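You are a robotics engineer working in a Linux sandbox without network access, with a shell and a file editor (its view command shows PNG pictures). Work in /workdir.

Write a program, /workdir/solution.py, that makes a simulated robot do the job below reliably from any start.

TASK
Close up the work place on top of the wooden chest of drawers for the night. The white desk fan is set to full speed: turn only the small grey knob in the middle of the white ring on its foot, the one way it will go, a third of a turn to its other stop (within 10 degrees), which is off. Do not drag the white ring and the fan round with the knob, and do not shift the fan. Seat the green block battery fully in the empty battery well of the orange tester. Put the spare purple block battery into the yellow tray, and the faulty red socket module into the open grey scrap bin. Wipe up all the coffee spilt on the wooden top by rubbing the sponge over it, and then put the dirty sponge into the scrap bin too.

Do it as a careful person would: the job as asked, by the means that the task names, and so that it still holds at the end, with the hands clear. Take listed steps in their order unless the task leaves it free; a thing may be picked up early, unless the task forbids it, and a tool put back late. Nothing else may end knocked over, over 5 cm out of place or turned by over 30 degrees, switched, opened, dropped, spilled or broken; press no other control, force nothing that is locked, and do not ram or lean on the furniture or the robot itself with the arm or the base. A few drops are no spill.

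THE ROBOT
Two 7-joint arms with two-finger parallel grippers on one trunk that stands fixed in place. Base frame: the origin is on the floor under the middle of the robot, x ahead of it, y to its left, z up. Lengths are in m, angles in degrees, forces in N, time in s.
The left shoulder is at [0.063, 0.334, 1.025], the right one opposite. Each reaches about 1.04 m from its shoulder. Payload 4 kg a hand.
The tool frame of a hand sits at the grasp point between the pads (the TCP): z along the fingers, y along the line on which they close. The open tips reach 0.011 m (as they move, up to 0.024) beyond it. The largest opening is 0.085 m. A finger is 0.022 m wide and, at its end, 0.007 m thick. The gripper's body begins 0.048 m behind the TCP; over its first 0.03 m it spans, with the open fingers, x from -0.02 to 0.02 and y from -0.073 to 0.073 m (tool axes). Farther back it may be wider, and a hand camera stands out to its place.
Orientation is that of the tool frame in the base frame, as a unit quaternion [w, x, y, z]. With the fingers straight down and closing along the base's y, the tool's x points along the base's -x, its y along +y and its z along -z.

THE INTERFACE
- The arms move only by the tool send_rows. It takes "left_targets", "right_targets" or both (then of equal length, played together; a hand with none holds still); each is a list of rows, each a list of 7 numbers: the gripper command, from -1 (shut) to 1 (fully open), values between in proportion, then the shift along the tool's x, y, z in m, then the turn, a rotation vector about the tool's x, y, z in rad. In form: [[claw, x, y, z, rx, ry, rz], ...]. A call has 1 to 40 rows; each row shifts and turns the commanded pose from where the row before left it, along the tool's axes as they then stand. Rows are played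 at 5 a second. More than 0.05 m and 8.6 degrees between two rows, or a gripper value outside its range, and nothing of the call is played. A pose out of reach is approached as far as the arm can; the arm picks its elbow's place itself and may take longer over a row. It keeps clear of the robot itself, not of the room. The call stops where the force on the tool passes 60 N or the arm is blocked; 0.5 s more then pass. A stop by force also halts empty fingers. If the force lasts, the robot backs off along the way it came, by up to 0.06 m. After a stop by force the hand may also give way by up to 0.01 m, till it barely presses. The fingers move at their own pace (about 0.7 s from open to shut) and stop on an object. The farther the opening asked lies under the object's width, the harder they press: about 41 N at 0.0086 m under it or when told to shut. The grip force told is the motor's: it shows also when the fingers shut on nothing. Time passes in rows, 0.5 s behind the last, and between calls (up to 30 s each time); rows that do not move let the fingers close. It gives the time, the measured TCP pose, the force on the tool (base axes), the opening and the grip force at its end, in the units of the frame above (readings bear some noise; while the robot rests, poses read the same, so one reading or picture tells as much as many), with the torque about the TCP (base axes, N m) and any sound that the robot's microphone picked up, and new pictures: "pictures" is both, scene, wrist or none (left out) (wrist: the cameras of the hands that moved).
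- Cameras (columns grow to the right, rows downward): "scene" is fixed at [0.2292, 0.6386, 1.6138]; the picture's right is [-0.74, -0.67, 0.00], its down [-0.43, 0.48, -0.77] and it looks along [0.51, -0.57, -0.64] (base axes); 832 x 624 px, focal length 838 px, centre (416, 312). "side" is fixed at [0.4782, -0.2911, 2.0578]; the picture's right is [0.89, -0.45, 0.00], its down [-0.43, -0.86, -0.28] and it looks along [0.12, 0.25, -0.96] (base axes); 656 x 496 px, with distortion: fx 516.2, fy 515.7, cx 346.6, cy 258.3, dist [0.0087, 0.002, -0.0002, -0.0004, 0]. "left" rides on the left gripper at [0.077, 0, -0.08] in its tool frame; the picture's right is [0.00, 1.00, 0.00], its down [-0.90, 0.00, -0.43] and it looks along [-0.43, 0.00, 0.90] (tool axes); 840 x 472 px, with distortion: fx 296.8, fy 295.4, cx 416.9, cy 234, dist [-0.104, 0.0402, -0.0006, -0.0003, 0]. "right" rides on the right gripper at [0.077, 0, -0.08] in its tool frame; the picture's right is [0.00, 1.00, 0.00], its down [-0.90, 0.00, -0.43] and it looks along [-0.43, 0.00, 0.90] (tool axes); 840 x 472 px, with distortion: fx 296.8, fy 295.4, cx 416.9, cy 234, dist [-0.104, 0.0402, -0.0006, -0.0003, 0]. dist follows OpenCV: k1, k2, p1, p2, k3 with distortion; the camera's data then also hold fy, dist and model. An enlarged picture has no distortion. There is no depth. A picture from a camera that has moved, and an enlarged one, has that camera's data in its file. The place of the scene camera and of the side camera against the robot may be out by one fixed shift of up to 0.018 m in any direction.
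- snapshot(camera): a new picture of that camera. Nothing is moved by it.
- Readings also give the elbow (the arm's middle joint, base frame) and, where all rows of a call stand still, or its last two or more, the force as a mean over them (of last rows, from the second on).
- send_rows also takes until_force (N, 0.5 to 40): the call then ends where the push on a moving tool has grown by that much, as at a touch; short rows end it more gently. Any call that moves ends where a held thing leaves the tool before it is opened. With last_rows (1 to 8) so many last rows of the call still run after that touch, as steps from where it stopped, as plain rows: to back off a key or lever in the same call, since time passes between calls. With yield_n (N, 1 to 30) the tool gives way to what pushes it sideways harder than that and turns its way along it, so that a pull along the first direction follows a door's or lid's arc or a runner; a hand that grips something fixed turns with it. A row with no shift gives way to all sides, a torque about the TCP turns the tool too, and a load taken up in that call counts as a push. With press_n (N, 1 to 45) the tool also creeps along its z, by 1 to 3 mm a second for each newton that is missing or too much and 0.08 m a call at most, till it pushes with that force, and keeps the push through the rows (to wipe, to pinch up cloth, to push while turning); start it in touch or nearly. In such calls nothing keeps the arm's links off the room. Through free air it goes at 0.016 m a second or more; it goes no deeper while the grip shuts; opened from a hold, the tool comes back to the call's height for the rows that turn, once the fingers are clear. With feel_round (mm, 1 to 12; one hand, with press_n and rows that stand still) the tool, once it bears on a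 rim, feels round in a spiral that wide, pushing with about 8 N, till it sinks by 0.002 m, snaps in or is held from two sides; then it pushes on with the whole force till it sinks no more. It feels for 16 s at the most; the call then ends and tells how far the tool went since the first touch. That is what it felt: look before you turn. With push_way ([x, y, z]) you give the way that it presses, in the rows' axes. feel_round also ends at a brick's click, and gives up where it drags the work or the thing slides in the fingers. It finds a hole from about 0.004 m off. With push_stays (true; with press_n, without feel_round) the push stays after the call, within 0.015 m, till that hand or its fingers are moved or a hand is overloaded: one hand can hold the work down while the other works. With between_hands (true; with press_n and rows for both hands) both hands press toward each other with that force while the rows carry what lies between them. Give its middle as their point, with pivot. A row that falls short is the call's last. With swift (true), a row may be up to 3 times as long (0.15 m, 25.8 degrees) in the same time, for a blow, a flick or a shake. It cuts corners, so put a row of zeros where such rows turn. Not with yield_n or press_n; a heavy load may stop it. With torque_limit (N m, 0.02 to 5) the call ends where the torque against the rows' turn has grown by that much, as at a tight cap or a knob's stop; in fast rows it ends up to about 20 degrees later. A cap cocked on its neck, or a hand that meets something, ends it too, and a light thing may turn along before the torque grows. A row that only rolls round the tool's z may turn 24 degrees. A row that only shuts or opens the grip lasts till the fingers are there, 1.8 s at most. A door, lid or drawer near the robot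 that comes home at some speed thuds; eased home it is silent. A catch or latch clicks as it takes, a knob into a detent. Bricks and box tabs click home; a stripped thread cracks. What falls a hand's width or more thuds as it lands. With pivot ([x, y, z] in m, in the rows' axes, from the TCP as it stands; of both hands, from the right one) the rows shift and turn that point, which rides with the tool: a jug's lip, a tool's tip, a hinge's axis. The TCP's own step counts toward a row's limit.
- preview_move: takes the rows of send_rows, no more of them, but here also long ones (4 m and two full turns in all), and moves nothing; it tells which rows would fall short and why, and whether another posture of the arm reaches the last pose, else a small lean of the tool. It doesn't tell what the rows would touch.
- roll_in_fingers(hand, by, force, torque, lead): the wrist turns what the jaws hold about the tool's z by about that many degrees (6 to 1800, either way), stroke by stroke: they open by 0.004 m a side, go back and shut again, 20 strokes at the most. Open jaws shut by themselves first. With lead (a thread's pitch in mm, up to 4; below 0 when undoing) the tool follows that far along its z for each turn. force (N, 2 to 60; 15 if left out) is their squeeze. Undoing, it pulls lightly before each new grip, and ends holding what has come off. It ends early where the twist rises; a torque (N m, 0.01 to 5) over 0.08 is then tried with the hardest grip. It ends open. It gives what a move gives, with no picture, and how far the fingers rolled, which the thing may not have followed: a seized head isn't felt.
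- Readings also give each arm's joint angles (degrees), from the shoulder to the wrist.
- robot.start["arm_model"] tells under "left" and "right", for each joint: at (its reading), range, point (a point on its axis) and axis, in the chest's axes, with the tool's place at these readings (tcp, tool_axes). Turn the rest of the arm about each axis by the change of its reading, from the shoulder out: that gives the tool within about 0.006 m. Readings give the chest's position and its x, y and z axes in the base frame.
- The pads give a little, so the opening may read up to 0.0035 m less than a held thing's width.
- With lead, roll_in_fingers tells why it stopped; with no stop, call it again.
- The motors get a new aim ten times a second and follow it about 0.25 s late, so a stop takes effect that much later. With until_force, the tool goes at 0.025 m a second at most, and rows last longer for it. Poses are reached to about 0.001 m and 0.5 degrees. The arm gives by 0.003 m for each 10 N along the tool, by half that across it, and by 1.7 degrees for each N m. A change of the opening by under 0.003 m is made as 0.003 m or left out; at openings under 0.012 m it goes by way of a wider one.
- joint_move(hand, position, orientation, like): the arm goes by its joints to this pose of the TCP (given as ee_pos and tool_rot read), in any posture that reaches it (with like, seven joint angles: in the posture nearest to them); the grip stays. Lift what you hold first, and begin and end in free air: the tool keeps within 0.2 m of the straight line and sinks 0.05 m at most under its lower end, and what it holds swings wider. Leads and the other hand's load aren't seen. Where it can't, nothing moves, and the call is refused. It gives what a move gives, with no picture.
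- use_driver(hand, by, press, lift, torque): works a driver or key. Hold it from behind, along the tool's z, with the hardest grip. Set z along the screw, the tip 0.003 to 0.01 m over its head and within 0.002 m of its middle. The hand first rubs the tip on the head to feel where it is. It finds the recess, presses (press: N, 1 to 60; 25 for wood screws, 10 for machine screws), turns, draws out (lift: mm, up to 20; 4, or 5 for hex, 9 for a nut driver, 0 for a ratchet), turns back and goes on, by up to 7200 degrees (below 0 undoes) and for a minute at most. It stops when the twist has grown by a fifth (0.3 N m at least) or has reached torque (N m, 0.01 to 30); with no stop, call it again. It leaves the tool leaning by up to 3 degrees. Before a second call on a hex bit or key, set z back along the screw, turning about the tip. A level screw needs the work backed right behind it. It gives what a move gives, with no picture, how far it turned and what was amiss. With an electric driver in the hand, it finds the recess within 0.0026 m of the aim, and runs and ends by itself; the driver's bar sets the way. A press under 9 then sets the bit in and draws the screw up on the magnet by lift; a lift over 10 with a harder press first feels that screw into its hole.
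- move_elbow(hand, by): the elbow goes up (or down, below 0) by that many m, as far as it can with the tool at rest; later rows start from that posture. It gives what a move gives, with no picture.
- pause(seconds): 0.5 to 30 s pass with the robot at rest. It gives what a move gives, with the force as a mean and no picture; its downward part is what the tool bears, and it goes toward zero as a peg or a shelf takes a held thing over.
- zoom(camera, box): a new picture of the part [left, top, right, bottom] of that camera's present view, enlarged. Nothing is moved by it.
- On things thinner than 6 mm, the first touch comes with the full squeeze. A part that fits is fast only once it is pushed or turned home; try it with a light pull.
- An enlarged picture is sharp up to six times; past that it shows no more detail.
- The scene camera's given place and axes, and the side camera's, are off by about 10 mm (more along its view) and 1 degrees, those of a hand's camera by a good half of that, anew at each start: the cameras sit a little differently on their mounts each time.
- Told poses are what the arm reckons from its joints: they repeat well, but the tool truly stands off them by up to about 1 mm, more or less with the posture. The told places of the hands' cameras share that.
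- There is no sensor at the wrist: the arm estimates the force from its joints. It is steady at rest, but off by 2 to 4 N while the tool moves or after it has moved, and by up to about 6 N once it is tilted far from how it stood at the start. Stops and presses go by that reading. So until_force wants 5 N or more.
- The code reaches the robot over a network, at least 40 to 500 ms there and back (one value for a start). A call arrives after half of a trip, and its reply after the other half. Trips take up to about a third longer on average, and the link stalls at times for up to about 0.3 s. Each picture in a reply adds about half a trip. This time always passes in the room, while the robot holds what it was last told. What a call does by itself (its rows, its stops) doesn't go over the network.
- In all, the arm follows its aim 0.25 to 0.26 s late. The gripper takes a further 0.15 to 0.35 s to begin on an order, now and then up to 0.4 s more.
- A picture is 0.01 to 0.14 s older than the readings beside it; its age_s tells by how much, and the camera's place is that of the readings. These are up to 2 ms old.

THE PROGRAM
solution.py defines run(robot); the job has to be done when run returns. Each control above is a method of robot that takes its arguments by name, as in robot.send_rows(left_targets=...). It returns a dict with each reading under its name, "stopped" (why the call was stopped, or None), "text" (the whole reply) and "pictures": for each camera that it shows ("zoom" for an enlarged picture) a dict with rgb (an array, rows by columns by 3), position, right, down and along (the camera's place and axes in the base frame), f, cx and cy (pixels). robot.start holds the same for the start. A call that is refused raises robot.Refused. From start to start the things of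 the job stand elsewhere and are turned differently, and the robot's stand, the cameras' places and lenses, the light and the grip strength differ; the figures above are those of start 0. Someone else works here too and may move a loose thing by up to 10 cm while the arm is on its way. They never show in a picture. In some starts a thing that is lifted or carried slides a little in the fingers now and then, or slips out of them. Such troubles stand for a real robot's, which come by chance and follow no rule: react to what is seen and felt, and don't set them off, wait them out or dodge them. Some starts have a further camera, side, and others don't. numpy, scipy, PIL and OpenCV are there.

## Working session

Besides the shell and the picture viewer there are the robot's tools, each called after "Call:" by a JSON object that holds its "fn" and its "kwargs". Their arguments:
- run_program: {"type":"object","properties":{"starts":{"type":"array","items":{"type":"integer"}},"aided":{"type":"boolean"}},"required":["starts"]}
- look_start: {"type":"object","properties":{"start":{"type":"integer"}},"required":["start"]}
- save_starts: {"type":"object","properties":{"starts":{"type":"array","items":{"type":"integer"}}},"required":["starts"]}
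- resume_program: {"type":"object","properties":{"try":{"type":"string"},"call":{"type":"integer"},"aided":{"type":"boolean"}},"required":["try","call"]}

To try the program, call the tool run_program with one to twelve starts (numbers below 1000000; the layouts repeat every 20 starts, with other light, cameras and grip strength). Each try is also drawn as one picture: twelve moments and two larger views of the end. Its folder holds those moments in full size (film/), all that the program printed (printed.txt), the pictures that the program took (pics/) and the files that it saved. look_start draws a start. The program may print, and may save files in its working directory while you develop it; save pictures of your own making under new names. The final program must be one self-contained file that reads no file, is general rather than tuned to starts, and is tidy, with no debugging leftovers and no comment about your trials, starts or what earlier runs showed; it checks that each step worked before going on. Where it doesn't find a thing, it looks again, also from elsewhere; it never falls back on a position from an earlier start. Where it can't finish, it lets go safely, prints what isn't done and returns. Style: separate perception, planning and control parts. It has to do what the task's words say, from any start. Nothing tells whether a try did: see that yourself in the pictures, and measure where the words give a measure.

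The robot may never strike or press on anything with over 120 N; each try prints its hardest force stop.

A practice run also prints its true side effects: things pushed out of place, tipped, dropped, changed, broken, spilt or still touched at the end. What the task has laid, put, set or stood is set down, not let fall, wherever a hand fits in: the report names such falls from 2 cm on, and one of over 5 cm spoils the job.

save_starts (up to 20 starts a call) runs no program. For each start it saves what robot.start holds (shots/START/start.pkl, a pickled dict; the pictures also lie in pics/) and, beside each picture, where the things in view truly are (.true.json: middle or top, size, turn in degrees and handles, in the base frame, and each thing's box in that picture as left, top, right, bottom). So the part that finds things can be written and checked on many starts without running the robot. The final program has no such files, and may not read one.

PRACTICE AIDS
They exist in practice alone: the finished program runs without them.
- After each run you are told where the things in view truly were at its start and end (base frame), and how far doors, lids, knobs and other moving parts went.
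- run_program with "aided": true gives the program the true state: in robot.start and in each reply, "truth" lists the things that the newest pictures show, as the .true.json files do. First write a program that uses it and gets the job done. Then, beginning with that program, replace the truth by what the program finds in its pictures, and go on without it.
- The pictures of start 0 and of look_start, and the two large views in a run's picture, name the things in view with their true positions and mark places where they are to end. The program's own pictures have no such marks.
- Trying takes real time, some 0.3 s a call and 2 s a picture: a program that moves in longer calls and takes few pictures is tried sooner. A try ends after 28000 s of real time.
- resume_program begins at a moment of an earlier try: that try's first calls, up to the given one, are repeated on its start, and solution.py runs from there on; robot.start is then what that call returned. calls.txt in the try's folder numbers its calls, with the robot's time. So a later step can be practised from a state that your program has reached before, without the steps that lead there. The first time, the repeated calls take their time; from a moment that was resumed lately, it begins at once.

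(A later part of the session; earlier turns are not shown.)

```bash
cd /workdir; cat src/e_job.py
```

```text
# ======================================================================================
# The job
# ======================================================================================

PARK = {'left': tool_pose((0.49, 0.42, 1.11), 180), 'right': tool_pose((0.49, -0.40, 1.11), 180)}
LOOKOUTS = {'left': [tool_pose((0.56, 0.12, 1.14), 180, 30), tool_pose((0.62, 0.12, 1.06), 80, 10),
                     tool_pose((0.76, 0.16, 1.14), 180, 42), tool_pose((0.66, 0.22, 1.06), 265, 22)],
            'right': [tool_pose((0.56, -0.12, 1.14), 180, 30), tool_pose((0.62, -0.02, 1.04), 100, 10),
                      tool_pose((0.66, -0.10, 1.04), 265, 20), tool_pose((0.53, -0.33, 1.02), 215, 20)]}
ATTEMPTS = 8
KNOB_TRAVEL = 120.0


class Observer:
    """Moves the hand cameras about and keeps the scene up to date."""

    def __init__(self, robot):
        readings = dict(robot.start)
        self.arms = {side: Arm(robot, side, readings) for side in SIDES}
        self.scene, self.tumbled, self.last_seen = None, set(), {}

    def parked(self, arm):
        return not differ(arm.aim, PARK[arm.side], 0.01, 5.0)

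    def park(self, arm):
        if self.parked(arm):
            return
        if self.scene:
            arm.travel(PARK[arm.side], self.scene)
        else:
            arm.follow([PARK[arm.side]])

    def use(self, side):
        """Parks the other arm and gives this one."""
        for arm in self.arms.values():
            if arm.side != side:
                self.park(arm)
        return self.arms[side]

    def survey(self):
        """Calibrates the hand cameras and finds everything on the top."""
        views = []
        for arm in self.arms.values():
            self.park(arm)
        for offset in ((0, 0, 0), (-0.02, 0.02, 0.0), (-0.02, 0.0, 0.02)):
            views = views[-8:]
            for side, lookouts in LOOKOUTS.items():
                arm = self.use(side)
                for lookout in lookouts:
                    arm.follow([shifted(lookout, offset)])
                    views.append(arm.look())
            scene = Scene(find_table(views, calibrate(views)))
            scene.fan = find_fan(views, scene.table)
            for kind in (BIN, TESTER, TRAY) + LOOSE:
                pose = locate(kind, views, scene.table, scene.poses)
                say('survey', kind.name, pose is not None and versus(kind, pose))
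                if pose is not None:
                    scene.poses[kind] = pose
            if scene.fan is not None and BIN in scene.poses:
                scene.clutter = find_clutter(views, scene.table, scene.hulls())
                scene.coffee = spill(find_coffee(views, scene.table, scene.hulls()))
                if TRAY in scene.poses:
                    scene.tray_contents = find_tray_contents(views, scene.poses[TRAY])
                self.scene = scene
                return
        raise Trouble('the fan and the scrap bin were not both found')

    def look_at(self, points, earlier=()):
        """A view of some points from a new place, by the laden hand or else the better placed one."""
        options = []
        for arm in [arm for arm in self.arms.values() if arm.load] or self.arms.values():
            beyond = self.scene.table.low[0] + 0.04 if arm.load else -np.inf
            option = vantage(arm.side, points, self.scene, arm.aim, arm.spheres(), arm.lens.past(arm.hidden()),
                             [view.eye for view in earlier], beyond)
            if option:
                options.append((option[0] + 0.006 * self.parked(arm), arm.side, option[1]))
        if not options:
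            return None
        _, side, pose = min(options, key=lambda option: option[0])
        arm = self.use(side)
        arm.travel(pose, self.scene)
        return arm.look()

    def explore(self, points):
        """Views that together show some points of the top, as far as they lie open."""
        scene, views = self.scene, []
        points = points[clearance(frame(points), np.array([[0, 0, 0.01, 0.008]]), scene.solids(['table'])) > 0]
        while len(points) and len(views) < 4:
            view = self.look_at(points, views)
            if view is None:
                break
            views.append(view)
            unseen = points[~view.without(scene.hulls()).shows(points)]
            say('explore', len(points), len(unseen))
            if len(unseen) == len(points):
                break
            points = unseen
        return views

    def find(self, kind, views):
        scene = self.scene
        views = [view.without([hull_of(*box) for box in scene.clutter]) for view in views]
        return locate(kind, views, scene.table, scene.others(kind), kind in self.tumbled)

    def search(self, kind):
        """Looks for a thing from several sides around where it was last, and then all over the top."""
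        scene, table = self.scene, self.scene.table
        if kind in scene.poses:
            self.last_seen[kind] = scene.poses[kind][:3, 3] if kind is BIN else scene.poses.pop(kind)[:3, 3]
        places, views = ([self.last_seen[kind]] * 3 if kind in self.last_seen else []) + table.sections(), []
        while places and len(views) < 14:
            view = self.look_at(table.around(places.pop(0), 0.1, kind.size[2]), views)
            if view is None:
                continue
            views.append(view)
            pose = self.find(kind, views)
            say('search', kind.name, len(views), pose is not None and versus(kind, pose))
            if pose is not None and len(closest(views, pose[:3, 3], 2)) == 2:
                scene.poses[kind] = pose
                if kind is TRAY and PURPLE in scene.poses:
                    scene.tray_contents = find_tray_contents(views, pose)
                return pose
            if pose is not None:
                places.insert(0, pose[:3, 3])
        raise Trouble(f'the {kind.name} was not found')

    def need(self, kind):
        """The pose of a thing, which is looked for if it is not known."""
        return self.scene.poses[kind] if kind in self.scene.poses else self.search(kind)

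    def update(self, kind, view):
        """Finds a thing anew in a view that should show it; tells whether it does."""
        scene = self.scene
        pose = relocate(kind, [view], scene.table, scene.others(kind), scene.poses[kind])
        say('seen', kind.name, pose is not None and versus(kind, pose))
        if pose is not None:
            scene.poses[kind] = pose
        return pose is not None

    def notice_changes(self, view, busy_with):
        """Notes other things that a view shows in a new place; tells whether there are any."""
        scene, changed = self.scene, False
        for kind in [kind for kind in scene.poses if kind is not BIN and kind not in busy_with]:
            pose = self.find(kind, [view])
            if (pose is not None and 0.02 < length((pose - scene.poses[kind])[:2, 3]) < 0.15
                    and length(pose[:3, 3] - view.tool[:3, 3]) < 0.2 and view.shows(hull_of(pose, kind.size)).mean() > 0.7):
                say('NOTICED', kind.name, delta(pose, scene.poses[kind]), versus(kind, pose))
                scene.poses[kind], changed = pose, True
        return changed

    def glance(self):
        """A view by the hand that is at work, from where it stands."""
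        return min(self.arms.values(), key=self.parked).look()

    def seen_in_bin(self, kind):
        container, views = self.scene.poses[BIN], [self.glance()]
        floor = carry(container, level_grid(-0.045, 0.035, ((-0.035, 0.036), (-0.07, 0.071))).reshape(-1, 3))
        while not lies_in_bin(kind, views[-1], container):
            views.append(self.look_at(floor, views) if len(views) < 3 else None)
            if views[-1] is None:
                return False
        return True


class Handler(Observer):
    """Takes things and lays them down, checking each move."""

    def __init__(self, robot):
        super().__init__(robot)
        self.rested, self.close_up = None, None

    def holder(self, kind):
        return next((arm for arm in self.arms.values() if arm.load is kind), None)

    def take(self, goal, may_regrasp):
        """Picks a thing up for a goal; gives the arm and the transfer."""
        kind, scene, strict = goal.kind, self.scene, True
        for _ in range(ATTEMPTS):
            pose = self.need(kind)
            transfer = plan_transfer(goal, pose, scene, None, may_regrasp)
            say('plan', kind.name, describe(transfer))
            if transfer is None:
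                del scene.poses[kind]
                raise Trouble(f'no way was found to take the {kind.name}')
            arm, grasp = self.use(transfer.grasp.side), transfer.grasp
            if self.approach(arm, kind, grasp, strict) and self.pick(arm, kind, grasp.made(arm.pose, scene.poses[kind])):
                return arm, transfer
            say('MISSED', kind.name, arm.opening)
            arm.set_opening(grasp.width + grasp.room)
            arm.withdraw(scene.table)
            if not self.update(kind, arm.look()):
                self.search(kind)
            stayed = not moved(scene.poses[kind], pose, 0.006, 8.0)
            if stayed and not strict:
                scene.shunned.append(grasp.tool(pose))
            strict = not stayed
        raise Trouble(f'the {kind.name} could not be taken')

    def approach(self, arm, kind, grasp, strict):
        """Brings the open fingers round a thing, looking on the way; fails if it has been moved.

        If strict, it also fails where a picture does not show the thing well.
        """
        scene, planned = self.scene, self.scene.poses[kind]

        def still_there(view):
            return (self.update(kind, view) or not strict) and not differ(scene.poses[kind], planned, 0.006, 8.0)

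        arm.asked = min(grasp.width + grasp.room, FULL_OPENING)
        arm.travel(within_reach(arm.side, backed(grasp.tool(planned), HOVER)), scene)
        view = arm.look()
        if not still_there(view) or strict and self.notice_changes(view, [kind]):
            return False
        arm.move(backed(grasp.tool(scene.poses[kind]), 0.03))
        if not still_there(arm.look()) or arm.feel(grasp.tool(scene.poses[kind])):
            return False
        return still_there(arm.look()) and not differ(arm.pose, grasp.tool(scene.poses[kind]), 0.004, 6.0)

    def pick(self, arm, kind, grasp):
        """Closes the fingers and lifts what is between them; tells whether it is the thing."""
        if not arm.close_on(kind, grasp):
            return False
        self.rested = self.scene.poses.pop(kind)
        self.last_seen[kind] = self.rested[:3, 3]
        if kind is GREEN:
            self.close_up = self.look_at_load(arm), grasp.held
        arm.move(shifted(arm.aim, 0.012 * Z), 0.006)
        arm.move(within_reach(arm.side, shifted(arm.aim, 0.03 * lift_way(arm.aim))), 0.01)
        return True

    def check_hold(self, arm):
        """Notes how far the green battery has slid in the fingers."""
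        arm.grasp = replace(arm.grasp, held=find_held(GREEN, *self.close_up, self.look_at_load(arm)))
        say('held', true_held(arm))

    @staticmethod
    def look_at_load(arm):
        return arm.zoom(arm.look(), hull_of(arm.pose @ arm.grasp.held, arm.load.size))

    def fetch(self, goal):
        """Gets a thing into a hand so that it suits its goal; gives the arm and the transfer."""
        for regrasps in range(4):
            arm = self.holder(goal.kind)
            if arm:
                transfer = plan_transfer(goal, self.rested, self.scene, arm.grasp, not regrasps)
                transfer = transfer or plan_set_down(goal.kind, self.rested, self.scene, arm.grasp)
                say('plan on', describe(transfer))
            else:
                arm, transfer = self.take(goal, not regrasps)
            if transfer.goal is goal:
                return arm, transfer
            self.deliver(arm, transfer)
        raise Trouble(f'no suitable grip on the {goal.kind.name} was found')

    def line_up(self, arm, transfer):
        """Looks at the goal from above; gives the transfer as it then fits, or None."""
        scene, goal = self.scene, transfer.goal
        arm.travel(within_reach(arm.side, backed(transfer.release.entry, goal.stand_off)), scene)
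        view = arm.look()
        changed = self.notice_changes(view, [goal.container])
        if goal.container is None:
            return None if changed else transfer
        planned = scene.poses[goal.container]
        if not self.update(goal.container, view):
            if moved(self.search(goal.container), planned, 0.012, 6.0):
                return None
        elif goal.container is TESTER:
            top = hull_of(scene.poses[TESTER], TESTER.size)[1::2]
            scene.poses[TESTER] = sharpen(TESTER, scene.poses[TESTER], [arm.zoom(view, top)])
            say('zoomed', versus(TESTER, scene.poses[TESTER]))
        if goal.container is TESTER:
            self.check_hold(arm)
        elif not changed and not moved(scene.poses[goal.container], planned, 0.004, 2.0):
            return transfer
        return next(iter(transfers(goal, [arm.grasp], self.rested, scene)), None)

    def deliver(self, arm, transfer):
        """Sets the thing in the hand down as planned, or keeps it if the way is not free."""
        transfer = self.line_up(arm, transfer)
        if transfer is None:
            return
        scene, goal, release = self.scene, transfer.goal, transfer.release
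        arm.travel(release.entry, scene)
        if goal.container is TESTER:
            arrived = self.enter_well(arm, transfer.place)
        else:
            arm.feel(release.pose)
            arrived = arm.pose[2, 3] - release.pose[2, 3] < goal.leeway(release)
        say('release', arrived, delta(arm.pose, release.pose), 'fall', round(release.fall * 1000), true_low(goal.kind))
        if arrived:
            scene.poses[goal.kind] = transfer.place
            arm.let_go(goal.room)
        else:
            scene.shunned.append(release.pose)
        arm.move(release.entry, 0.015)
        say('after', true_low(goal.kind))

    def enter_well(self, arm, place):
        """Brings the battery into the mouth of the well; tells whether both its ends are in."""
        tester = self.scene.poses[TESTER]
        for sideways in (0.0, 0.002, -0.002, 0.0035, -0.0035):
            above, *way = way_into_well(tester @ WELL, place, sideways) @ inverse(arm.grasp.held)
            arm.feel(above)
            arm.settle(above, 0.0005)
            for pose in way:
                if arm.feel(pose):
                    break
            self.check_hold(arm)
            underside = np.sort(hull_of(arm.pose @ arm.grasp.held, GREEN.size)[:, 2])[:4]
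            say('well', sideways, delta(arm.pose, way[-1]), (underside - tester[2, 3] - TESTER.size[2] / 2) * 1000)
            if underside.max() < tester[2, 3] + TESTER.size[2] / 2 - 0.002:
                return True
            arm.move(shifted(arm.aim, 0.016 * Z), 0.006)
        return False

    def lost(self, kind):
        """Gets the hand clear after a slip and notes where to look for the thing."""
        for arm in self.arms.values():
            if not self.parked(arm):
                self.last_seen[kind] = (arm.pose @ arm.grasp.held)[:3, 3]
                arm.let_go(RELEASE_ROOM)
                arm.withdraw(self.scene.table)
        self.tumbled.add(kind)

    def bring(self, goal, arrived):
        """Brings a thing to its goal, and again until arrived(kind) finds it there."""
        for _ in range(ATTEMPTS):
            try:
                self.need(goal.container)
                if not self.holder(goal.kind) and arrived(goal.kind):
                    return
                self.deliver(*self.fetch(goal))
            except Slipped:
                say('SLIP', goal.kind.name, true_low(goal.kind))
                self.lost(goal.kind)
        raise Trouble(f'the {goal.kind.name} did not get into the {goal.container.name}')

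    def regroup(self):
        """Frees the hands from what they touch, so that a step can be begun anew."""
        for arm in self.arms.values():
            if arm.gripping and not arm.load:
                arm.set_opening(arm.opening + 0.02)
            if self.scene:
                arm.withdraw(self.scene.table)

    def free_hands(self):
        """Lays whatever is still held on a free spot of the top."""
        for arm in self.arms.values():
            for _ in range(3):
                if arm.load:
                    self.deliver(arm, plan_set_down(arm.load, self.rested, self.scene, arm.grasp))

    def stand_clear(self):
        for arm in self.arms.values():
            self.park(arm)


class Job(Handler):
    """The steps of the task."""

    def __init__(self, robot):
        super().__init__(robot)
        self.full_speed = None

    # ---- The fan ----

    def switch_fan_off(self):
        scene = self.scene
        arm = self.use('right' if scene.fan[1, 3] < 0 else 'left')
        centre = scene.fan[:3, 3] + KNOB_HEIGHT * Z
        azimuth = heading(centre - SHOULDER[arm.side])
        gate = tool_pose(centre - 0.16 * direction(azimuth) + 0.137 * Z, azimuth + 180, 25, azimuth)
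        if length(arm.aim[:3, 3] - centre) > 0.12:
            arm.travel(gate, scene)
        for attempt in range(ATTEMPTS):
            arm.follow([at_knob(centre, azimuth + (0, -12, 12)[attempt % 3] * (attempt > 1), 0.08)])
            arm.set_opening(FULL_OPENING)
            view = arm.zoom(arm.look(), centre + circle(0.03, 0.0))
            knob = fit_knob([view], centre)
            if knob is None:
                continue
            centre, fin = knob, fin_heading(view, knob)
            if self.full_speed is None:
                self.full_speed = fin
                error = wrap(fin + KNOB_TRAVEL - heading(scene.fan[:, 0]), 180.0)
                scene.fan = turned(shifted(scene.fan, centre - scene.fan[:3, 3] - KNOB_HEIGHT * Z), np.clip(error, -15, 15))
            left = KNOB_TRAVEL / 2 - wrap(fin - self.full_speed - KNOB_TRAVEL / 2, 180.0)
            say('knob', centre, fin, left, heading(scene.fan[:, 0]))
            if left < 6.0:
                arm.follow([gate])
                return
            strokes = int(np.ceil(left / 65.0))
            for _ in range(strokes):
                self.turn_knob(arm, centre, (left - 3.0) / strokes)
        raise Trouble('the knob was not seen at its other stop')

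    def turn_knob(self, arm, centre, angle):
        """Grips the knob from the side, above the white ring, and swings round its axis."""
        first = heading(self.scene.fan[:, 0]) - 30.0
        arm.set_opening(2 * KNOB_RADIUS + 0.023)
        arm.follow([at_knob(centre, first, 0.05)])
        arm.move(at_knob(centre, first), 0.01)
        arm.set_opening(2 * KNOB_RADIUS - 0.0025)
        if arm.gripping and abs(arm.opening - 2 * KNOB_RADIUS) < 0.005:
            arm.play([at_knob(centre, first + turn) for turn in np.linspace(0, angle, int(angle / 3) + 2)[1:]])
        arm.set_opening(2 * KNOB_RADIUS + 0.023)
        arm.move(backed(arm.aim, 0.05))

    # ---- The batteries and the module ----

    def seat_battery(self):
        self.bring(IntoWell(GREEN), self.seated)

    def seated(self, kind):
        """Presses on both ends of the battery; takes it out again if it stands proud."""
        scene = self.scene
        well = scene.poses[TESTER] @ WELL
        if length((self.need(kind) - well)[:2, 3]) > 0.012:
            return False
        side, touches = plan_touches(carry(well, [(x, 0, kind.size[2] / 2) for x in (-0.016, 0.016)]), scene)
        arm = self.use(side)
        arm.withdraw(scene.table)
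        arm.set_opening(0.0)
        heights = np.array([self.probe(arm, touch) for touch in touches])
        say('probe', heights * 1000, true_low(GREEN))
        arm.withdraw(scene.table)
        arm.set_opening(FULL_OPENING)
        scene.poses[kind] = well
        if np.abs(heights).max() < 0.003 and np.ptp(heights) < 0.002:
            return True
        if heights.max() < 0 or not self.pull_out(kind, well, heights):
            self.tumbled.add(kind)
            self.search(kind)
        return False

    def probe(self, arm, touch):
        """Presses down with the fingertips; gives how much too high they stop."""
        above = shifted(touch, 0.022 * Z)
        arm.travel(above, self.scene)
        arm.feel(shifted(touch, -0.008 * Z))
        height = arm.pose[2, 3] - touch[2, 3]
        arm.move(above, 0.008)
        return height

    def pull_out(self, kind, well, heights):
        """Takes a battery that sticks askew in the well by its raised end, and lays it down."""
        slope = np.degrees(np.arctan2(heights[0] - heights[1], 0.032))
        end = well @ frame((-0.01 * np.sign(slope), 0.0, 0.008))
        for grasp in ways_to_take(kind, end, IntoWell(kind).grasps(end), self.scene)[:1]:
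            arm = self.use(grasp.side)
            arm.set_opening(grasp.width + grasp.room)
            arm.travel(shifted(grasp.tool(end), 0.025 * Z), self.scene)
            arm.feel(shifted(grasp.tool(end), -0.0015 * Z))
            if self.pick(arm, kind, replace(grasp, held=inverse(arm.pose) @ well @ frame(heights.mean() * Z, spin(Y, slope)))):
                self.free_hands()
                return True
            arm.set_opening(grasp.width + grasp.room)
            arm.withdraw(self.scene.table)
        return False

    def store_spare(self):
        self.bring(IntoTray(PURPLE), self.in_tray)

    def in_tray(self, kind):
        tray = self.scene.poses[TRAY]
        if within(tray, TRAY.size, self.need(kind)[None, :3, 3])[0] and not self.update(kind, self.glance()):
            self.search(kind)
        return within(tray, TRAY.size, hull_of(self.scene.poses[kind], kind.size)).all()

    def scrap_module(self):
        self.bring(IntoBin(MODULE), self.in_bin)

    def in_bin(self, kind):
        def over_bin(place, margin=0.0):
            return within(poses[BIN], BIN.size, place[None], margin)[0]

        poses = self.scene.poses
        if kind in poses and over_bin(poses[kind][:3, 3]):
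            self.last_seen[kind] = poses.pop(kind)[:3, 3]
        if kind not in poses and over_bin(self.last_seen.get(kind, poses[BIN][:3, 3]), 0.1) and self.seen_in_bin(kind):
            return True
        return over_bin(self.need(kind)[:3, 3])

    # ---- The coffee ----

    def wipe_up_coffee(self):
        scene, table = self.scene, self.scene.table
        for section in table.sections():
            if not len(scene.coffee):
                scene.coffee = spill(find_coffee(self.explore(table.around(section, 0.1)), table, scene.hulls()))
        if not len(scene.coffee):
            raise Trouble('no coffee was found')
        area = table.near(scene.coffee, 0.04)
        for _ in range(ATTEMPTS):
            try:
                self.rub(self.holder(SPONGE) or self.fetch(ForWiping(SPONGE))[0])
                views = self.explore(area)
            except Slipped:
                say('SLIP', 'sponge', true_low(SPONGE))
                self.lost(SPONGE)
                continue
            if not views:
                raise Trouble('the wiped place could not be looked at')
            wet = [patch for patch in find_coffee(views, table, scene.hulls())
                   if length(area - patch.mean(axis=0)).min() < 0.015]
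            say('coffee left', [(len(patch), patch.mean(axis=0).round(3)) for patch in wet])
            scene.coffee = np.vstack([np.zeros((0, 3))] + wet)
            if not wet:
                return
        raise Trouble('some coffee is left')

    def rub(self, arm):
        """Rubs the sponge to and fro over the coffee."""
        scene = self.scene
        strokes, _ = plan_strokes(arm.side, arm.grasp, self.rested, scene.coffee[::2], scene)
        say('strokes', len(strokes), _)
        if not strokes:
            self.free_hands()
        for start, end in strokes:
            arm.travel(shifted(start, 0.025 * Z), scene)
            arm.feel(shifted(start, -0.004 * Z), 12.0)
            say('press', round(1000 * (arm.pose[2, 3] - start[2, 3]), 1), arm.readings[arm.side + '_wrist_force'])
            start, end = (shifted(pose, (arm.aim[2, 3] - pose[2, 3]) * Z) for pose in (start, end))
            arm.move(end, 0.015)
            arm.move(start, 0.015)
            arm.move(shifted(start, 0.03 * Z))

    def scrap_sponge(self):
        self.bring(IntoBin(SPONGE), self.in_bin)


def carry_out(robot, job, step):
    """Tries a step up to three times; gives what went wrong, or None."""
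    fault = None
    for _ in range(3):
        try:
            if fault:
                job.regroup()
            step()
            return None
        except (Trouble, robot.Refused) as trouble:
            say('TROUBLE', trouble)
            fault = trouble
    return fault


def run(robot):
    job = Job(robot)
    steps = {'switch the fan off': job.switch_fan_off,
             'seat the green battery in the tester': job.seat_battery,
             'put the purple battery into the tray': job.store_spare,
             'put the red module into the scrap bin': job.scrap_module,
             'wipe up the coffee': job.wipe_up_coffee,
             'put the sponge into the scrap bin': job.scrap_sponge}
    blind = carry_out(robot, job, job.survey)
    for name, step in steps.items():
        say('=====', name)
        fault = blind or carry_out(robot, job, step)
        if fault:
            print(f'Not done: {name} ({fault}).')
            carry_out(robot, job, job.regroup)
            carry_out(robot, job, job.free_hands)
    fault = carry_out(robot, job, job.stand_clear)
    if fault:
        print(f'Not done: take the hands away ({fault}).')
```

```bash
cd /workdir; cat src/c_planning.py
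```

```text
# ======================================================================================
# Planning
# ======================================================================================

SIDES = ('right', 'left')
BIN_INSIDE = np.array([0.067, 0.097])
FINGER_ROOM, RELEASE_ROOM = 0.02, 0.011
HOVER = 0.07
CAMERA = np.array([0.077, 0.0, -0.08])
REGRASP_COST = 0.018


@dataclass
class Solid:
    """A box or an upright cylinder that the hand keeps a margin from."""
    pose: np.ndarray
    size: tuple
    margin: float
    cylinder: bool = False
    rounding: float = 0.0

    def distance(self, points):
        local = np.abs((points - self.pose[:3, 3].astype(np.float32)) @ self.pose[:3, :3].astype(np.float32))
        half = np.array(self.size, np.float32) / 2 - self.rounding
        if self.cylinder:
            beyond = [np.hypot(local[..., 0], local[..., 1]) - half[0], local[..., 2] - half[2]]
        else:
            beyond = [local[..., k] - half[k] for k in range(3)]
        outside = np.sqrt(sum(np.maximum(part, 0) ** 2 for part in beyond))
        return outside + np.minimum(np.max(beyond, axis=0), 0) - self.rounding - self.margin


def walls(pose, size, thickness, margin):
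    long, wide, high = size
    return [Solid(pose @ frame(sign * (size[k] - thickness[k]) / 2 * axis), wall, margin)
            for k, (axis, wall) in enumerate([(X, (thickness[0], wide, high)), (Y, (long, thickness[1], high))])
            for sign in (-1, 1)]


@dataclass
class Scene:
    """What is known of the work place."""
    table: Table
    fan: np.ndarray = None
    poses: dict = field(default_factory=dict)
    clutter: list = field(default_factory=list)
    tray_contents: list = field(default_factory=list)
    coffee: np.ndarray = field(default_factory=lambda: np.zeros((0, 3)))
    shunned: list = field(default_factory=list)

    def misgivings(self, tools):
        """The cost of tool poses that are like ones in which the hand has failed."""
        cost = np.zeros(tools.shape[:-2])
        for failed in self.shunned:
            gap = tools - failed
            cost += 0.02 * ((length(gap[..., :3, 3]) < 0.015) & (length(gap[..., :3, :3]).max(axis=-1) < 0.3))
        return cost

    def others(self, kind):
        return {other: pose for other, pose in self.poses.items() if other is not kind}

    def hulls(self):
        things = [hull_of(pose, kind.size) for kind, pose in self.poses.items()]
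        return things + ([] if self.fan is None else fan_hulls(self.fan))

    def solids(self, without=()):
        table, middle = self.table, (self.table.low + self.table.high) / 2
        depth, width = table.high - table.low
        solids = [Solid(upright(table.high[0] + 0.1, middle[1], 1.0), (0.2, 3.0, 2.0), 0.0)]
        solids += [Solid(upright(middle[0], middle[1] + side * (width / 2 + 0.1), 1.0), (depth, 0.2, 2.0), 0.0)
                   for side in (-1, 1)]
        if 'table' not in without:
            solids.append(Solid(upright(*middle, table.height - 0.3), (depth + 0.02, width, 0.6), 0.001))
        solids += [Solid(pose, size, 0.003) for pose, size in self.clutter]
        if self.fan is not None and 'fan' not in without:
            solids += self.fan_solids()
        for kind, pose in self.poses.items():
            if kind in without:
                continue
            if kind is BIN:
                solids += walls(pose, kind.size, (0.005, 0.016), 0.004)
            elif kind is TRAY:
                solids += walls(pose, kind.size, (0.003, 0.003), 0.002)
                solids.append(Solid(pose @ frame((0, 0, -0.007)), (0.12, 0.09, 0.002), 0.0))
                solids += [Solid(place, size, 0.001) for place, size in self.tray_contents]
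            elif kind is TESTER:
                solids.append(Solid(pose, kind.size, 0.002, rounding=0.003))
                solids.append(Solid(pose @ frame((0, -0.018, 0.02)), (0.11, 0.03, 0.014), 0.003))
                solids.append(Solid(pose @ frame((0.012, 0.022, 0.02)), (0.018, 0.018, 0.012), 0.002))
            else:
                solids.append(Solid(pose, kind.size, 0.002))
        return solids

    def fan_solids(self):
        def part(offset, diameter, height, margin, level=False, rounding=0.0):
            pose = self.fan @ frame(offset, spin(Y, 90.0 * level))
            return Solid(pose, (diameter, diameter, height), margin, True, rounding)
        return [part((KNOB_TO_FOOT, 0, 0.011), 2 * FOOT_RADIUS, 0.022, 0.002, rounding=0.008),
                part((0, 0, 0.03), 0.076, 0.06, 0.003),
                part((0.09, 0, 0.12), 0.06, 0.24, 0.005),
                part((0.033, 0, 0.265), 0.274, 0.1, 0.01, True, 0.04),
                part((0.13, 0, 0.265), 0.13, 0.14, 0.01, True, 0.02)]


def hand_spheres(opening):
    """The hand and wrist as spheres in the tool frame: x, y, z and radius."""
    half, tip = 500 * opening, 1000 * fingertip(opening)
    link = np.linspace((half + 26, tip - 49), (61, -62 - 0.66 * half), 4)
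    finger = [((-7.5, 0, 7.5), [half + 3.5], tip - np.arange(3.5, 38, 6.5), 3.6),
              ((-4, 4), [half + 7], tip - np.arange(14, 40, 8), 7),
              ((-11, 0, 11), [half + 10], (tip - 46, tip - 58), 8),
              ((-6, 6), [half + 18], [tip - 44], 8)] + [((-7, 7), [y], [z], 8) for y, z in link]
    groups = finger + [(xs, -np.array(ys), zs, radius) for xs, ys, zs, radius in finger] + [
        ([0], (-36, -12, 12, 36), (-68, -88), 21), ((-20, 20), (-19, 19), [-108], 12), ((-26, 26), [0], [-108], 12),
        ([0], [0], (-125, -150, -180, -210), 40), ([0], [0], (-245, -280, -315), 50),
        ([-49], (-12, 0, 12), (-91, -103, -116), 8),
        ((72, 91), (-15, 0, 15), (-91, -109), 9), ([52], [0], [-116], 16),
        ((45, 63), (-30, 0, 30), [-153], 17)]
    return np.array([(*centre, radius) for *axes, radius in groups for centre in itertools.product(*axes)]) / 1000


def box_spheres(pose, size):
    radius = min(size) / 4
    axes = [np.linspace(radius - side / 2, side / 2 - radius, int(np.ceil(side / radius / 1.8))) for side in size]
    centres = carry(pose, list(itertools.product(*axes)))
    return np.column_stack([centres, np.full(len(centres), radius)])


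def clearance(poses, spheres, solids, most=0.03):
    """For each pose, the least room between some spheres and the solids' margins."""
    least = np.full(len(poses), most)
    radii = spheres[:, 3].astype(np.float32)
    for first in range(0, len(poses), 400):
        centres = carry(poses[first:first + 400], spheres[:, :3]).astype(np.float32)
        middle = (centres.max(axis=0) + centres.min(axis=0)) / 2
        spread = length(centres.max(axis=0) - middle) + radii
        for solid in solids:
            near = solid.distance(middle) - spread < most
            if near.any():
                room = (solid.distance(centres[:, near]) - radii[near]).min(axis=1)
                least[first:first + 400] = np.minimum(least[first:first + 400], room)
    return least


def joint_angles(side, poses):
    """The joint angles that give tool poses with the elbow at its highest."""
    elbow = elbow_offset(side, poses)
    upper, fore = elbow / UPPER_ARM, wrist_offset(side, poses) - elbow
    fore = fore / length(fore)[..., None]
    azimuth = heading(wrist_offset(side, poses))
    across = direction(azimuth + 90)
    wrist = np.stack([np.cross(across, fore), across, fore], -2) @ poses[..., :3, :3]
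    sign = 1 if side == 'right' else -1
    return np.stack([sign * azimuth,
                     np.degrees(np.arctan2((upper * direction(azimuth)).sum(-1), upper[..., 2])),
                     np.zeros_like(azimuth),
                     np.degrees(np.arccos(np.clip((upper * fore).sum(-1), -1, 1))),
                     -sign * heading(wrist[..., 2]),
                     np.degrees(np.arccos(np.clip(wrist[..., 2, 2], -1, 1))),
                     sign * heading(wrist[..., 2, :])], -1)


def strain(side, poses):
    """The cost of holding tool poses: infinite where the arm cannot or should not."""
    joints, span = joint_angles(side, poses), length(wrist_offset(side, poses))
    shoulder, roll, bend, twist = joints[..., 1], np.abs(joints[..., 4]), joints[..., 5], np.abs(joints[..., 6])
    wound = np.abs(winding(side, poses) - 180)
    possible = ((span < REACH) & (span > 0.3) & (shoulder > 9) & (bend < 108) & (roll < 105)
                & (twist < 158) & (wound < 160))
    cost = (0.1 * np.maximum(span - 0.7, 0) + 1e-4 * np.maximum(np.maximum(twist, wound) - 135, 0)
            + 1e-4 * np.maximum(roll - 60, 0) + 2e-4 * np.maximum(25 - bend, 0))
    return np.where(possible, cost, np.inf)


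def tightness(room):
    return np.where(room < 0, np.inf, 0.8 * np.maximum(0.006 - room, 0))


# ---- Ways through the air ----

def within_reach(side, poses):
    """Draws poses toward the shoulder, at their height, as far as the arm's reach asks."""
    wrist = wrist_offset(side, poses)
    excess = length(wrist[..., :2]) - np.sqrt(np.maximum(REACH ** 2 - wrist[..., 2] ** 2, 0))
    return shifted(poses, -np.maximum(excess, 0)[..., None] * direction(heading(wrist)))


def chain(side, waypoints, step, turn):
    return np.vstack([within_reach(side, interpolate(side, a, b, step, turn))
                      for a, b in zip(waypoints, waypoints[1:])])


def route(side, start, end, spheres, solids, beyond=-np.inf):
    """Waypoints from start to end that keep clear of the solids, as low and short as may be.

    The hand would rather stay beyond an x, so that what it holds stays over the top.
    """
    def raised(pose, height, front=np.inf):
        offset = max(height - pose[2, 3], 0) * Z + min(front - pose[0, 3], 0) * X
        return within_reach(side, shifted(pose, offset))

    def price(waypoints):
        path = chain(side, waypoints, 0.012, 4.0)
        room = clearance(path, spheres, solids)
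        if room.min() < needed:
            return np.inf
        awkward = np.mean(~np.isfinite(strain(side, path)) | (path[:, 0, 3] < beyond))
        return length(np.diff(path[:, :3, 3], axis=0)).sum() + np.maximum(0.022 - room, 0).sum() * 4 + 0.3 * awkward

    needed = min(0.004, clearance(np.array([start, end]), spheres, solids).min() - 0.0005)
    low = min(start[2, 3], end[2, 3])
    options = [[start, end]] + [[start, raised(start, low + rise, front), raised(end, low + rise, front), end]
                                for rise in (0.03, 0.06, 0.1, 0.15) for front in (np.inf, 0.62)]
    random = np.random.default_rng(0)
    for _ in range(8):
        prices = [price(waypoints) for waypoints in options]
        if min(prices) < np.inf:
            return options[int(np.argmin(prices))]
        options = [[start] + [within_reach(side, shifted(pose, random.uniform((-0.18, -0.15, 0), (0.03, 0.15, 0.2))))
                              for pose in (start, end)] + [end] for _ in range(15)]
    raise Trouble('no clear way for the hand')


def vantage(side, points, scene, now, spheres, sees, away_from, beyond):
    """A tool pose from which the hand's camera shows many of some points.

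    sees tells which points of the tool frame the camera shows. Gives the cost and the pose, or None.
    """
    target = (points.min(axis=0) + points.max(axis=0)) / 2
    azimuth = heading(target - SHOULDER[side])
    yaw, lean, slant, way, far = np.array(list(itertools.product(
        range(40, 321, 35), (0, 20, 40), (0.1, 0.4, 0.8), range(0, 360, 45), (0.22, 0.3)))).T
    eyes = target + far[:, None] * (Z + slant[:, None] * direction(way))
    poses = tool_pose(eyes, azimuth + yaw, lean, azimuth) @ frame(-CAMERA)
    cost = (strain(side, poses) + 0.006 * slant ** 2 + 0.02 * far + 0.02 * (poses[:, 0, 3] < beyond)
            + 0.01 * length(poses[:, :3, 3] - now[:3, 3]) + 3e-5 * np.abs(winding(side, poses) - winding(side, now)))
    for other in away_from:
        cost += 0.4 * np.maximum(0.1 - length(eyes - other), 0)
    shown = sees(carry(inverse(poses), points))
    best = np.argsort(cost - 0.06 * shown.mean(axis=1))[:200]
    solids = scene.solids()
    best = best[np.isfinite(cost[best]) & (clearance(poses[best], spheres, solids) > 0.015)]
    lines = np.linspace(eyes[best, None], points + 0.008 * Z, 30)[8:].astype(np.float32)
    for solid in solids:
        shown[best] &= solid.distance(lines).min(axis=0) > 0
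    best = best[shown[best].any(axis=1)]
    cost -= 0.06 * shown.mean(axis=1)
    return min(((cost[k], poses[k]) for k in best), key=lambda option: option[0], default=None)


# ---- Taking things and letting them go ----

@dataclass
class Grasp:
    """A way to hold a thing: its pose in the tool frame, and its width between the pads."""
    held: np.ndarray
    width: float
    cost: float
    side: str = None
    skew: float = 0.0
    room: float = FINGER_ROOM

    def tool(self, pose):
        """Where the hand takes a thing; closing turns the thing by the skew."""
        return turned(pose, self.skew) @ inverse(self.held)

    def made(self, tool, pose):
        """The grasp that comes about where the fingers close on a thing and centre it."""
        return replace(self, held=frame((inverse(tool) @ pose)[:3, 3] * (1, 0, 1), self.held[:3, :3]))


@dataclass
class Release:
    """Where the hand lets go, and where it comes from and goes back to."""
    pose: np.ndarray
    entry: np.ndarray
    cost: float
    fall: float = 0.0


@dataclass
class Transfer:
    grasp: Grasp
    release: Release
    goal: object

    @property
    def cost(self):
        return self.grasp.cost + self.release.cost

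    @property
    def place(self):
        return self.release.pose @ self.grasp.held


def grip_opening(kind, width):
    """The opening at which a thing of some width is held."""
    return 0.62 * width if kind is SPONGE else width


def grasps_of(kind, pose, gaps=(0.004,), pitches=(0, 15, 30, 45, 60), shares=(0, 0.5, 1)):
    """Grasps on a resting thing; the fingertips stay a gap above its underside."""
    size, up = np.array(kind.size), np.abs(pose[2, :3]).argmax()
    pad = np.array(list(itertools.product(np.arange(-0.01, 0.011, 0.002), [0], -np.arange(0.001, 0.036, 0.002))))
    grasps = []
    for closing, along in itertools.permutations(set(range(3)) - {up}):
        width, slack = size[closing], size[along] / 2 - 0.009
        if width > 0.065:
            continue
        tip = fingertip(grip_opening(kind, width))
        for sign, gap, pitch, share in itertools.product(
                (-1, 1), gaps, {s * p for p in pitches for s in (-1, 1)},
                {s * p for p in shares for s in (-1, 1)} if slack > 0.008 else [0]):
            across = sign * pose[:3, closing]
            rotation = np.column_stack([np.cross(across, -Z), across, -Z]) @ spin(Y, pitch)
            rise = gap + 0.011 * abs(rotation[2, 0]) - 0.006 * rotation[2, 2] - size[up] / 2
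            point = pose[:3, 3] + share * slack * pose[:3, along] + rise * Z
            held = inverse(frame(point - (tip - 0.006) * rotation[:, 2], rotation)) @ pose
            touching = (np.abs(carry(inverse(held), pad + tip * Z)) < size / 2).all(axis=1).sum() * 4e-6
< truncated lines 322-389 >
...thing on the way."""
        return 0.014

    def grasps(self, pose):
        return grasps_of(self.kind, pose)

    def releases(self, side, grasps, pose, scene):
        raise NotImplementedError


class IntoWell(Goal):
    container, room = TESTER, 0.006

    def grasps(self, pose):
        grasps = grasps_of(self.kind, pose, (0.0095,), (0, 7, 14), (0,)) if abs(pose[2, 2]) > 0.9 else []
        return [replace(grasp, cost=grasp.cost + 0.01 * (grasp.held[0, 0] > 0))
                for grasp in grasps if grasp.width == self.kind.size[1]]

    def releases(self, side, grasps, pose, scene):
        rises = np.arange(0.007, 0.012, 0.0005)
        places = scene.poses[TESTER] @ WELL @ frame(rises[:, None] * Z, spin(X, 180.0 * (pose[2, 2] < 0)))
        return flat_releases(self, side, grasps, places, 0.9 * (rises - 0.009), scene, 0.025)


def way_into_well(well, place, sideways):
    """Poses of the battery that dip its flat end into the well, push it to the wall and level it."""
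    edge = frame(np.array(BATTERY_SIZE) * (0.5, 0, -0.5))
    rim, flip = TESTER.size[2] - WELL_FLOOR, frame(rotation=well[:3, :3].T @ place[:3, :3])
    stages = [(-0.0025, rim + 0.004, 7.0), (-0.0025, rim - 0.003, 7.0), (0.0035, rim - 0.003, 7.0),
              (0.003, (place - well)[2, 3], 0.0)]
    return [well @ edge @ frame((ahead, sideways, rise), spin(Y, tilt)) @ inverse(edge) @ flip
            for ahead, rise, tilt in stages]


class IntoTray(Goal):
    container = TRAY

    def releases(self, side, grasps, pose, scene):
        tray = scene.poses[TRAY]
        places = tray @ lying(self.kind, pose, np.arange(-0.042, 0.043, 0.006), np.arange(-0.024, 0.025, 0.006),
                              TRAY_FLOOR - TRAY.size[2] / 2, np.arange(0.0, 360.0, 15.0))
        beside = walls(tray, (*TRAY.size[:2], 0.1), (0.003, 0.003), 0.003)
        beside += [Solid(place, (*size[:2], 0.1), 0.003) for place, size in scene.tray_contents]
        room = clearance(places, box_spheres(frame(), self.kind.size), beside, 0.01)
        return flat_releases(self, side, grasps, places[room > 0], 0.5 * (0.01 - room[room > 0]), scene, 0.03)


class OntoTable(Goal):
    """A free spot of the top, where a thing is laid down to be taken anew."""

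    def __init__(self, kind, places, costs):
        super().__init__(kind)
        self.places, self.costs = places, costs

    def releases(self, side, grasps, pose, scene):
        return flat_releases(self, side, grasps, self.places, self.costs, scene, 0.04)


class IntoBin(Goal):
    container, stand_off = BIN, 0.02

    def leeway(self, release):
        return max(0.042 - release.fall, 0.006)

    def releases(self, side, grasps, pose, scene):
        """Lowers the hand in many stances, then in more stances around the best of them."""
        random, solids, container = np.random.default_rng(0), scene.solids([self.kind, 'fan']), scene.poses[BIN]
        azimuth = heading(container[:3, 3] - SHOULDER[side])
        releases = [None] * len(grasps)
        for width in {grasp.width for grasp in grasps}:
            group = [k for k, grasp in enumerate(grasps) if grasp.width == width]
            spheres = working_spheres(self.kind, width, self.room)
            stances = random.uniform((-0.06, -0.085, 0, 0, azimuth - 50), (0.06, 0.085, 360, 55, azimuth + 50), (6000, 5))
            for scatter in (1.0, 0.7, 0.4, 0.2, 0.1, 0.0):
                stances, deepest, efforts = self.lower(side, stances, spheres, solids, container)
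                if not len(stances):
                    break
                seeds = []
                for k in group:
                    tools, entries, costs, falls = self.let_go(side, deepest, grasps[k], container)
                    costs += efforts + scene.misgivings(tools)
                    n = costs.argmin()
                    if costs[n] < (releases[k].cost if releases[k] else np.inf):
                        releases[k] = Release(tools[n], entries[n], costs[n], falls[n])
                    seeds += [(costs[m] + grasps[k].cost, m) for m in np.argsort(costs)[:2]]
                chosen = stances[list(dict.fromkeys(m for _, m in sorted(seeds)))[:24]]
                noise = random.normal(0, scatter, (30, len(chosen), 5)) * (0.01, 0.02, 15, 5, 12)
                stances = np.vstack([chosen, *(chosen + noise)])
        return releases

    @staticmethod
    def lower(side, stances, spheres, solids, container):
        """How deep the hand gets in each stance: x and y in the bin, yaw, lean and its heading."""
        tools = tool_pose(carry(container, np.pad(stances[:, :2], ((0, 0), (0, 1)))), *stances[:, 2:].T)
        usable = np.isfinite(strain(side, shifted(tools, -0.03 * Z)))
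        stances, tools = stances[usable], shifted(tools[usable], 0.1 * Z)
        moving, steps = np.arange(len(tools)), np.zeros(len(tools))
        for _ in range(14):
            room = clearance(tools[moving], spheres, solids, 0.04)
            moving, room = moving[room > 0.0005], room[room > 0.0005]
            tools[moving, 2, 3] -= np.maximum(room, 0.002)
            steps[moving] += 1
        effort = np.where(steps > 0, strain(side, tools), np.inf)
        return stances[np.isfinite(effort)], tools[np.isfinite(effort)], effort[np.isfinite(effort)]

    def let_go(self, side, deepest, grasp, container):
        """For each stance: the poses to let go in and to come from, the cost, and how far the thing sinks."""
        floor, rim = container[2, 3] - BIN.size[2] / 2 + BIN_FLOOR, container[2, 3] + BIN.size[2] / 2
        lowest = hull_of(deepest @ grasp.held, self.kind.size)[..., 2:].min(axis=1)
        tools = shifted(deepest, np.maximum(floor + 0.002 - lowest, 0) * Z)
        entries = within_reach(side, shifted(deepest, (rim + 0.02 - lowest) * Z))
        corners, way = hull_of(tools @ grasp.held, self.kind.size), (entries - tools)[:, None, :3, 3]
        at_rim = corners + np.maximum(rim - corners[..., 2:], 0) / np.maximum(way[..., 2:], 1e-3) * way
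        room = (BIN_INSIDE - np.abs(carry(inverse(container), np.hstack([corners, at_rim]))[..., :2])).min(axis=(1, 2))
        fall = corners[..., 2].mean(axis=1) - floor - min(self.kind.size) / 2
        cost = tightness(room - 0.002) + 0.5 * fall + 1.5 * np.maximum(fall - 0.015, 0)
        return tools, entries, np.where(length(wrist_offset(side, tools)) < REACH, cost, np.inf), fall


class ForWiping(Goal):
    """The sponge is taken by its middle, so that it can be pressed flat on the top."""

    def grasps(self, pose):
        return grasps_of(self.kind, pose, (0.009,), (0, 12, 24), (0,)) if abs(pose[2, 2]) > 0.9 else []

    def releases(self, side, grasps, pose, scene):
        releases, wet = [], scene.coffee[::4]
        for grasp in grasps:
            strokes, left = plan_strokes(side, grasp, pose, wet, scene, 0.014)
            cost = 0.1 * left / len(wet) + 0.002 * len(strokes)
            releases.append(Release(strokes[0][0], shifted(strokes[0][0], 0.03 * Z), cost) if strokes else None)
        return releases


def plan_strokes(side, grasp, pose, wet, scene, step=0.007):
    """Straight strokes (pairs of tool poses) that rub over wet points; also how many stay wet."""
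    table, solids = scene.table, scene.solids([SPONGE, 'table'])
    spheres = np.vstack([hand_spheres(grip_opening(SPONGE, grasp.width)), box_spheres(grasp.held, SPONGE.size)])
    rubbing = np.array(SPONGE.size[:2]) / 2 - (0.009, 0.011)
    lanes = []
    for yaw in range(0, 360, 30):
        axes = spin(Z, yaw)
        local = wet @ axes
        us, vs = (np.arange(local[:, k].min() - 0.03, local[:, k].max() + 0.031, step) for k in (0, 1))
        cells = np.stack(np.meshgrid(us, vs, [table.height + SPONGE.size[2] / 2], indexing='ij'), -1)[:, :, 0]
        flat = axes @ spin(Z, -heading(pose[:, 0])) @ pose[:3, :3]
        tools = frame(cells @ axes.T, flat) @ inverse(grasp.held)
        free = np.isfinite(strain(side, shifted(tools, 0.03 * Z).reshape(-1, 4, 4))).reshape(cells.shape[:2])
        free &= (cells @ axes.T)[..., 0] > table.low[0] + 0.025
        free[free] = clearance(shifted(tools[free], -0.003 * Z), spheres, solids, 0.008) > 0.005
        for way in (0, 1):
            for row in range(free.shape[1 - way]):
                line = np.take(free, row, axis=1 - way)
                edges = np.flatnonzero(np.diff(np.pad(line, 1).astype(int))).reshape(-1, 2)
                for first, last in edges[np.diff(edges)[:, 0] * step > 0.025]:
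                    run = np.take(cells, row, axis=1 - way)[first:last]
                    offset = np.abs(local[:, :2] - np.clip(local, run[0], run[-1])[:, :2])
                    lanes.append(((offset < rubbing).all(axis=1), local[:, way], run[:, way],
                                  np.take(tools, row, axis=1 - way)[first:last], rubbing[way], offset[:, 1 - way]))
    strokes, left = [], np.ones(len(wet), bool)
    while lanes and left.any() and len(strokes) < 6:
        def worth(lane):
            turning = abs(winding(side, lane[3][0]) - winding(side, strokes[-1][0])) if strokes else 0.0
            gained = (1 - 4 * lane[5])[lane[0] & left].sum()
            return gained * (1 - turning / 400) * (1 - min(30 * strain(side, lane[3][0]), 0.5))
        covered, position, run, tools, half, _ = max(
            sorted(lanes, key=lambda lane: -(lane[0] & left).sum())[:150], key=worth)
        if not (covered & left).any():
            break
        ends = position[covered & left].min() - 1.2 * half, position[covered & left].max() + 1.2 * half
        first, last = (np.abs(run - end).argmin() for end in ends)
        strokes.append((tools[first], tools[last]))
        left &= ~covered
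    return strokes, left.sum()


def ways_to_take(kind, pose, grasps, scene):
    """The grasps that either hand can make on a resting thing, the cheapest first.

    Only where there is none does the hand open less, or come askew.
    """
    ways = []
    for skew, narrow in itertools.product((0, 12, 24), (False, True)) if grasps else ():
        tried = [replace(grasp, room=0.009, cost=grasp.cost + 0.006) for grasp in grasps] if narrow else grasps
        for side, turn in itertools.product(SIDES, {-skew, skew}):
            costs = take_costs(side, kind, turned(pose, turn)[None], tried, scene)[0] + 0.001 * skew
            ways += [replace(grasp, cost=cost, side=side, skew=turn) for grasp, cost in zip(tried, costs) if cost < np.inf]
        if ways:
            break
    return sorted(ways, key=lambda grasp: grasp.cost)


def transfers(goal, grasps, pose, scene):
    """How each of some grasps brings a thing to a goal, the cheapest first."""
    found = []
    for side in SIDES:
        own = [grasp for grasp in grasps if grasp.side == side]
        found += [Transfer(grasp, release, goal)
                  for grasp, release in zip(own, goal.releases(side, own, pose, scene) if own else ()) if release]
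    return sorted(found, key=lambda transfer: transfer.cost)


def free_places(kind, near, scene):
    """Poses in which a thing lies flat on the top with room around it, and dry."""
    table, solids = scene.table, scene.solids([kind, 'table'])
    xs, ys = table.low[0] + np.arange(0.06, 0.27, 0.035), np.arange(table.low[1] + 0.2, table.high[1] - 0.2, 0.035)
    spots = lying(kind, frame(), xs, ys, table.height, [0.0])
    room = clearance(spots, np.array([[0, 0, 0, kind.size[0] / 2]]), solids, 0.05)
    if len(scene.coffee):
        apart = length(spots[:, None, :2, 3] - scene.coffee[::3, :2]).min(axis=1)
        room = np.minimum(room, 4 * (apart - kind.size[0] / 2 - 0.005))
    order = np.argsort(-np.minimum(room, 0.04) + 0.03 * length(spots[:, :3, 3] - near))
    chosen = []
    for k in order[room[order] > 0.008]:
        if all(length(spots[k, :3, 3] - other[:3, 3]) > 0.06 for other in chosen):
            chosen.append(spots[k])
    return np.array([spot @ upright(0, 0, 0, yaw) for spot in chosen[:8] for yaw in range(0, 360, 20)]).reshape(-1, 4, 4)


def plan_set_down(kind, rested, scene, grasp):
    """Lays a held thing on a free spot, on the face on which it rested."""
    places = free_places(kind, rested[:3, 3], scene)
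    rise = np.abs(rested[2, :3]) @ kind.size / 2 - kind.size[2] / 2
    found = transfers(OntoTable(kind, places @ frame(rise * Z, rested[:3, :3]), 0.0), [grasp], rested, scene)
    if not found:
        raise Trouble(f'no place was found to lay the {kind.name} down')
    return found[0]


def plan_transfer(goal, pose, scene, holding=None, may_regrasp=True):
    """Brings a thing to its goal, or first to a free spot where it can be taken better.

    pose tells how the thing rests, or rested before it was taken with the grasp in holding.
    """
    def options(grasps):
        return [replace(holding, cost=0.0)] if holding else ways_to_take(kind, pose, grasps, scene)

    kind = goal.kind
    direct = transfers(goal, options(goal.grasps(pose)), pose, scene)[:1]
    if direct and (not may_regrasp or direct[0].cost < REGRASP_COST):
        return direct[0]
    flat = pose if abs(pose[2, 2]) > 0.9 else upright(*pose[:3, 3])
    ideal = transfers(goal, [replace(grasp, side=side) for grasp in goal.grasps(flat) for side in SIDES], flat, scene)[:12]
    places = free_places(kind, pose[:3, 3], scene) @ frame(rotation=spin(X, 180.0 * (flat[2, 2] < 0)))
    staged = []
    if ideal and len(places):
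        onward = np.min([take_costs(way.grasp.side, kind, places, [way.grasp], scene)[:, 0]
                         + way.release.cost for way in ideal], axis=0)
        staged = transfers(OntoTable(kind, places, onward + REGRASP_COST),
                           options(grasps_of(kind, pose, (0.004, 0.008)))[:40], pose, scene)
    return min(direct + staged, key=lambda transfer: transfer.cost, default=None)


# ---- Touching and turning ----

def plan_touches(points, scene):
    """The hand, and its poses, whose shut fingertips touch two points with one edge."""
    options, spheres = [], hand_spheres(0.0)
    for side, half_turn, pitch in itertools.product(SIDES, (0, 180), (-16, -8, 8, 16)):
        rotation = spin(Z, heading(points[1] - points[0]) + half_turn) @ FINGERS_DOWN @ spin(Y, pitch)
        edge = rotation @ (-0.011 * np.sign(rotation[2, 0]), 0.0, fingertip(0.0))
        tools = frame(points - edge, rotation)
        raised = shifted(tools, 0.022 * Z)
        cost = np.maximum(strain(side, tools), strain(side, raised)).max() + 2e-4 * abs(pitch)
        options.append((cost + tightness(clearance(shifted(tools, 0.005 * Z), spheres, scene.solids([GREEN]))).max(), side, tools))
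    cost, side, tools = min(options, key=lambda option: option[0])
    if cost == np.inf:
        raise Trouble('the battery in the well cannot be reached')
    return side, tools


def at_knob(centre, way, back=0.0):
    """The tool pose, almost level and under the fan's head, in which the pads lie beside the knob."""
    return backed(tool_pose(centre + 0.017 * Z, way + 180, 68, way), 0.012 + back)
```

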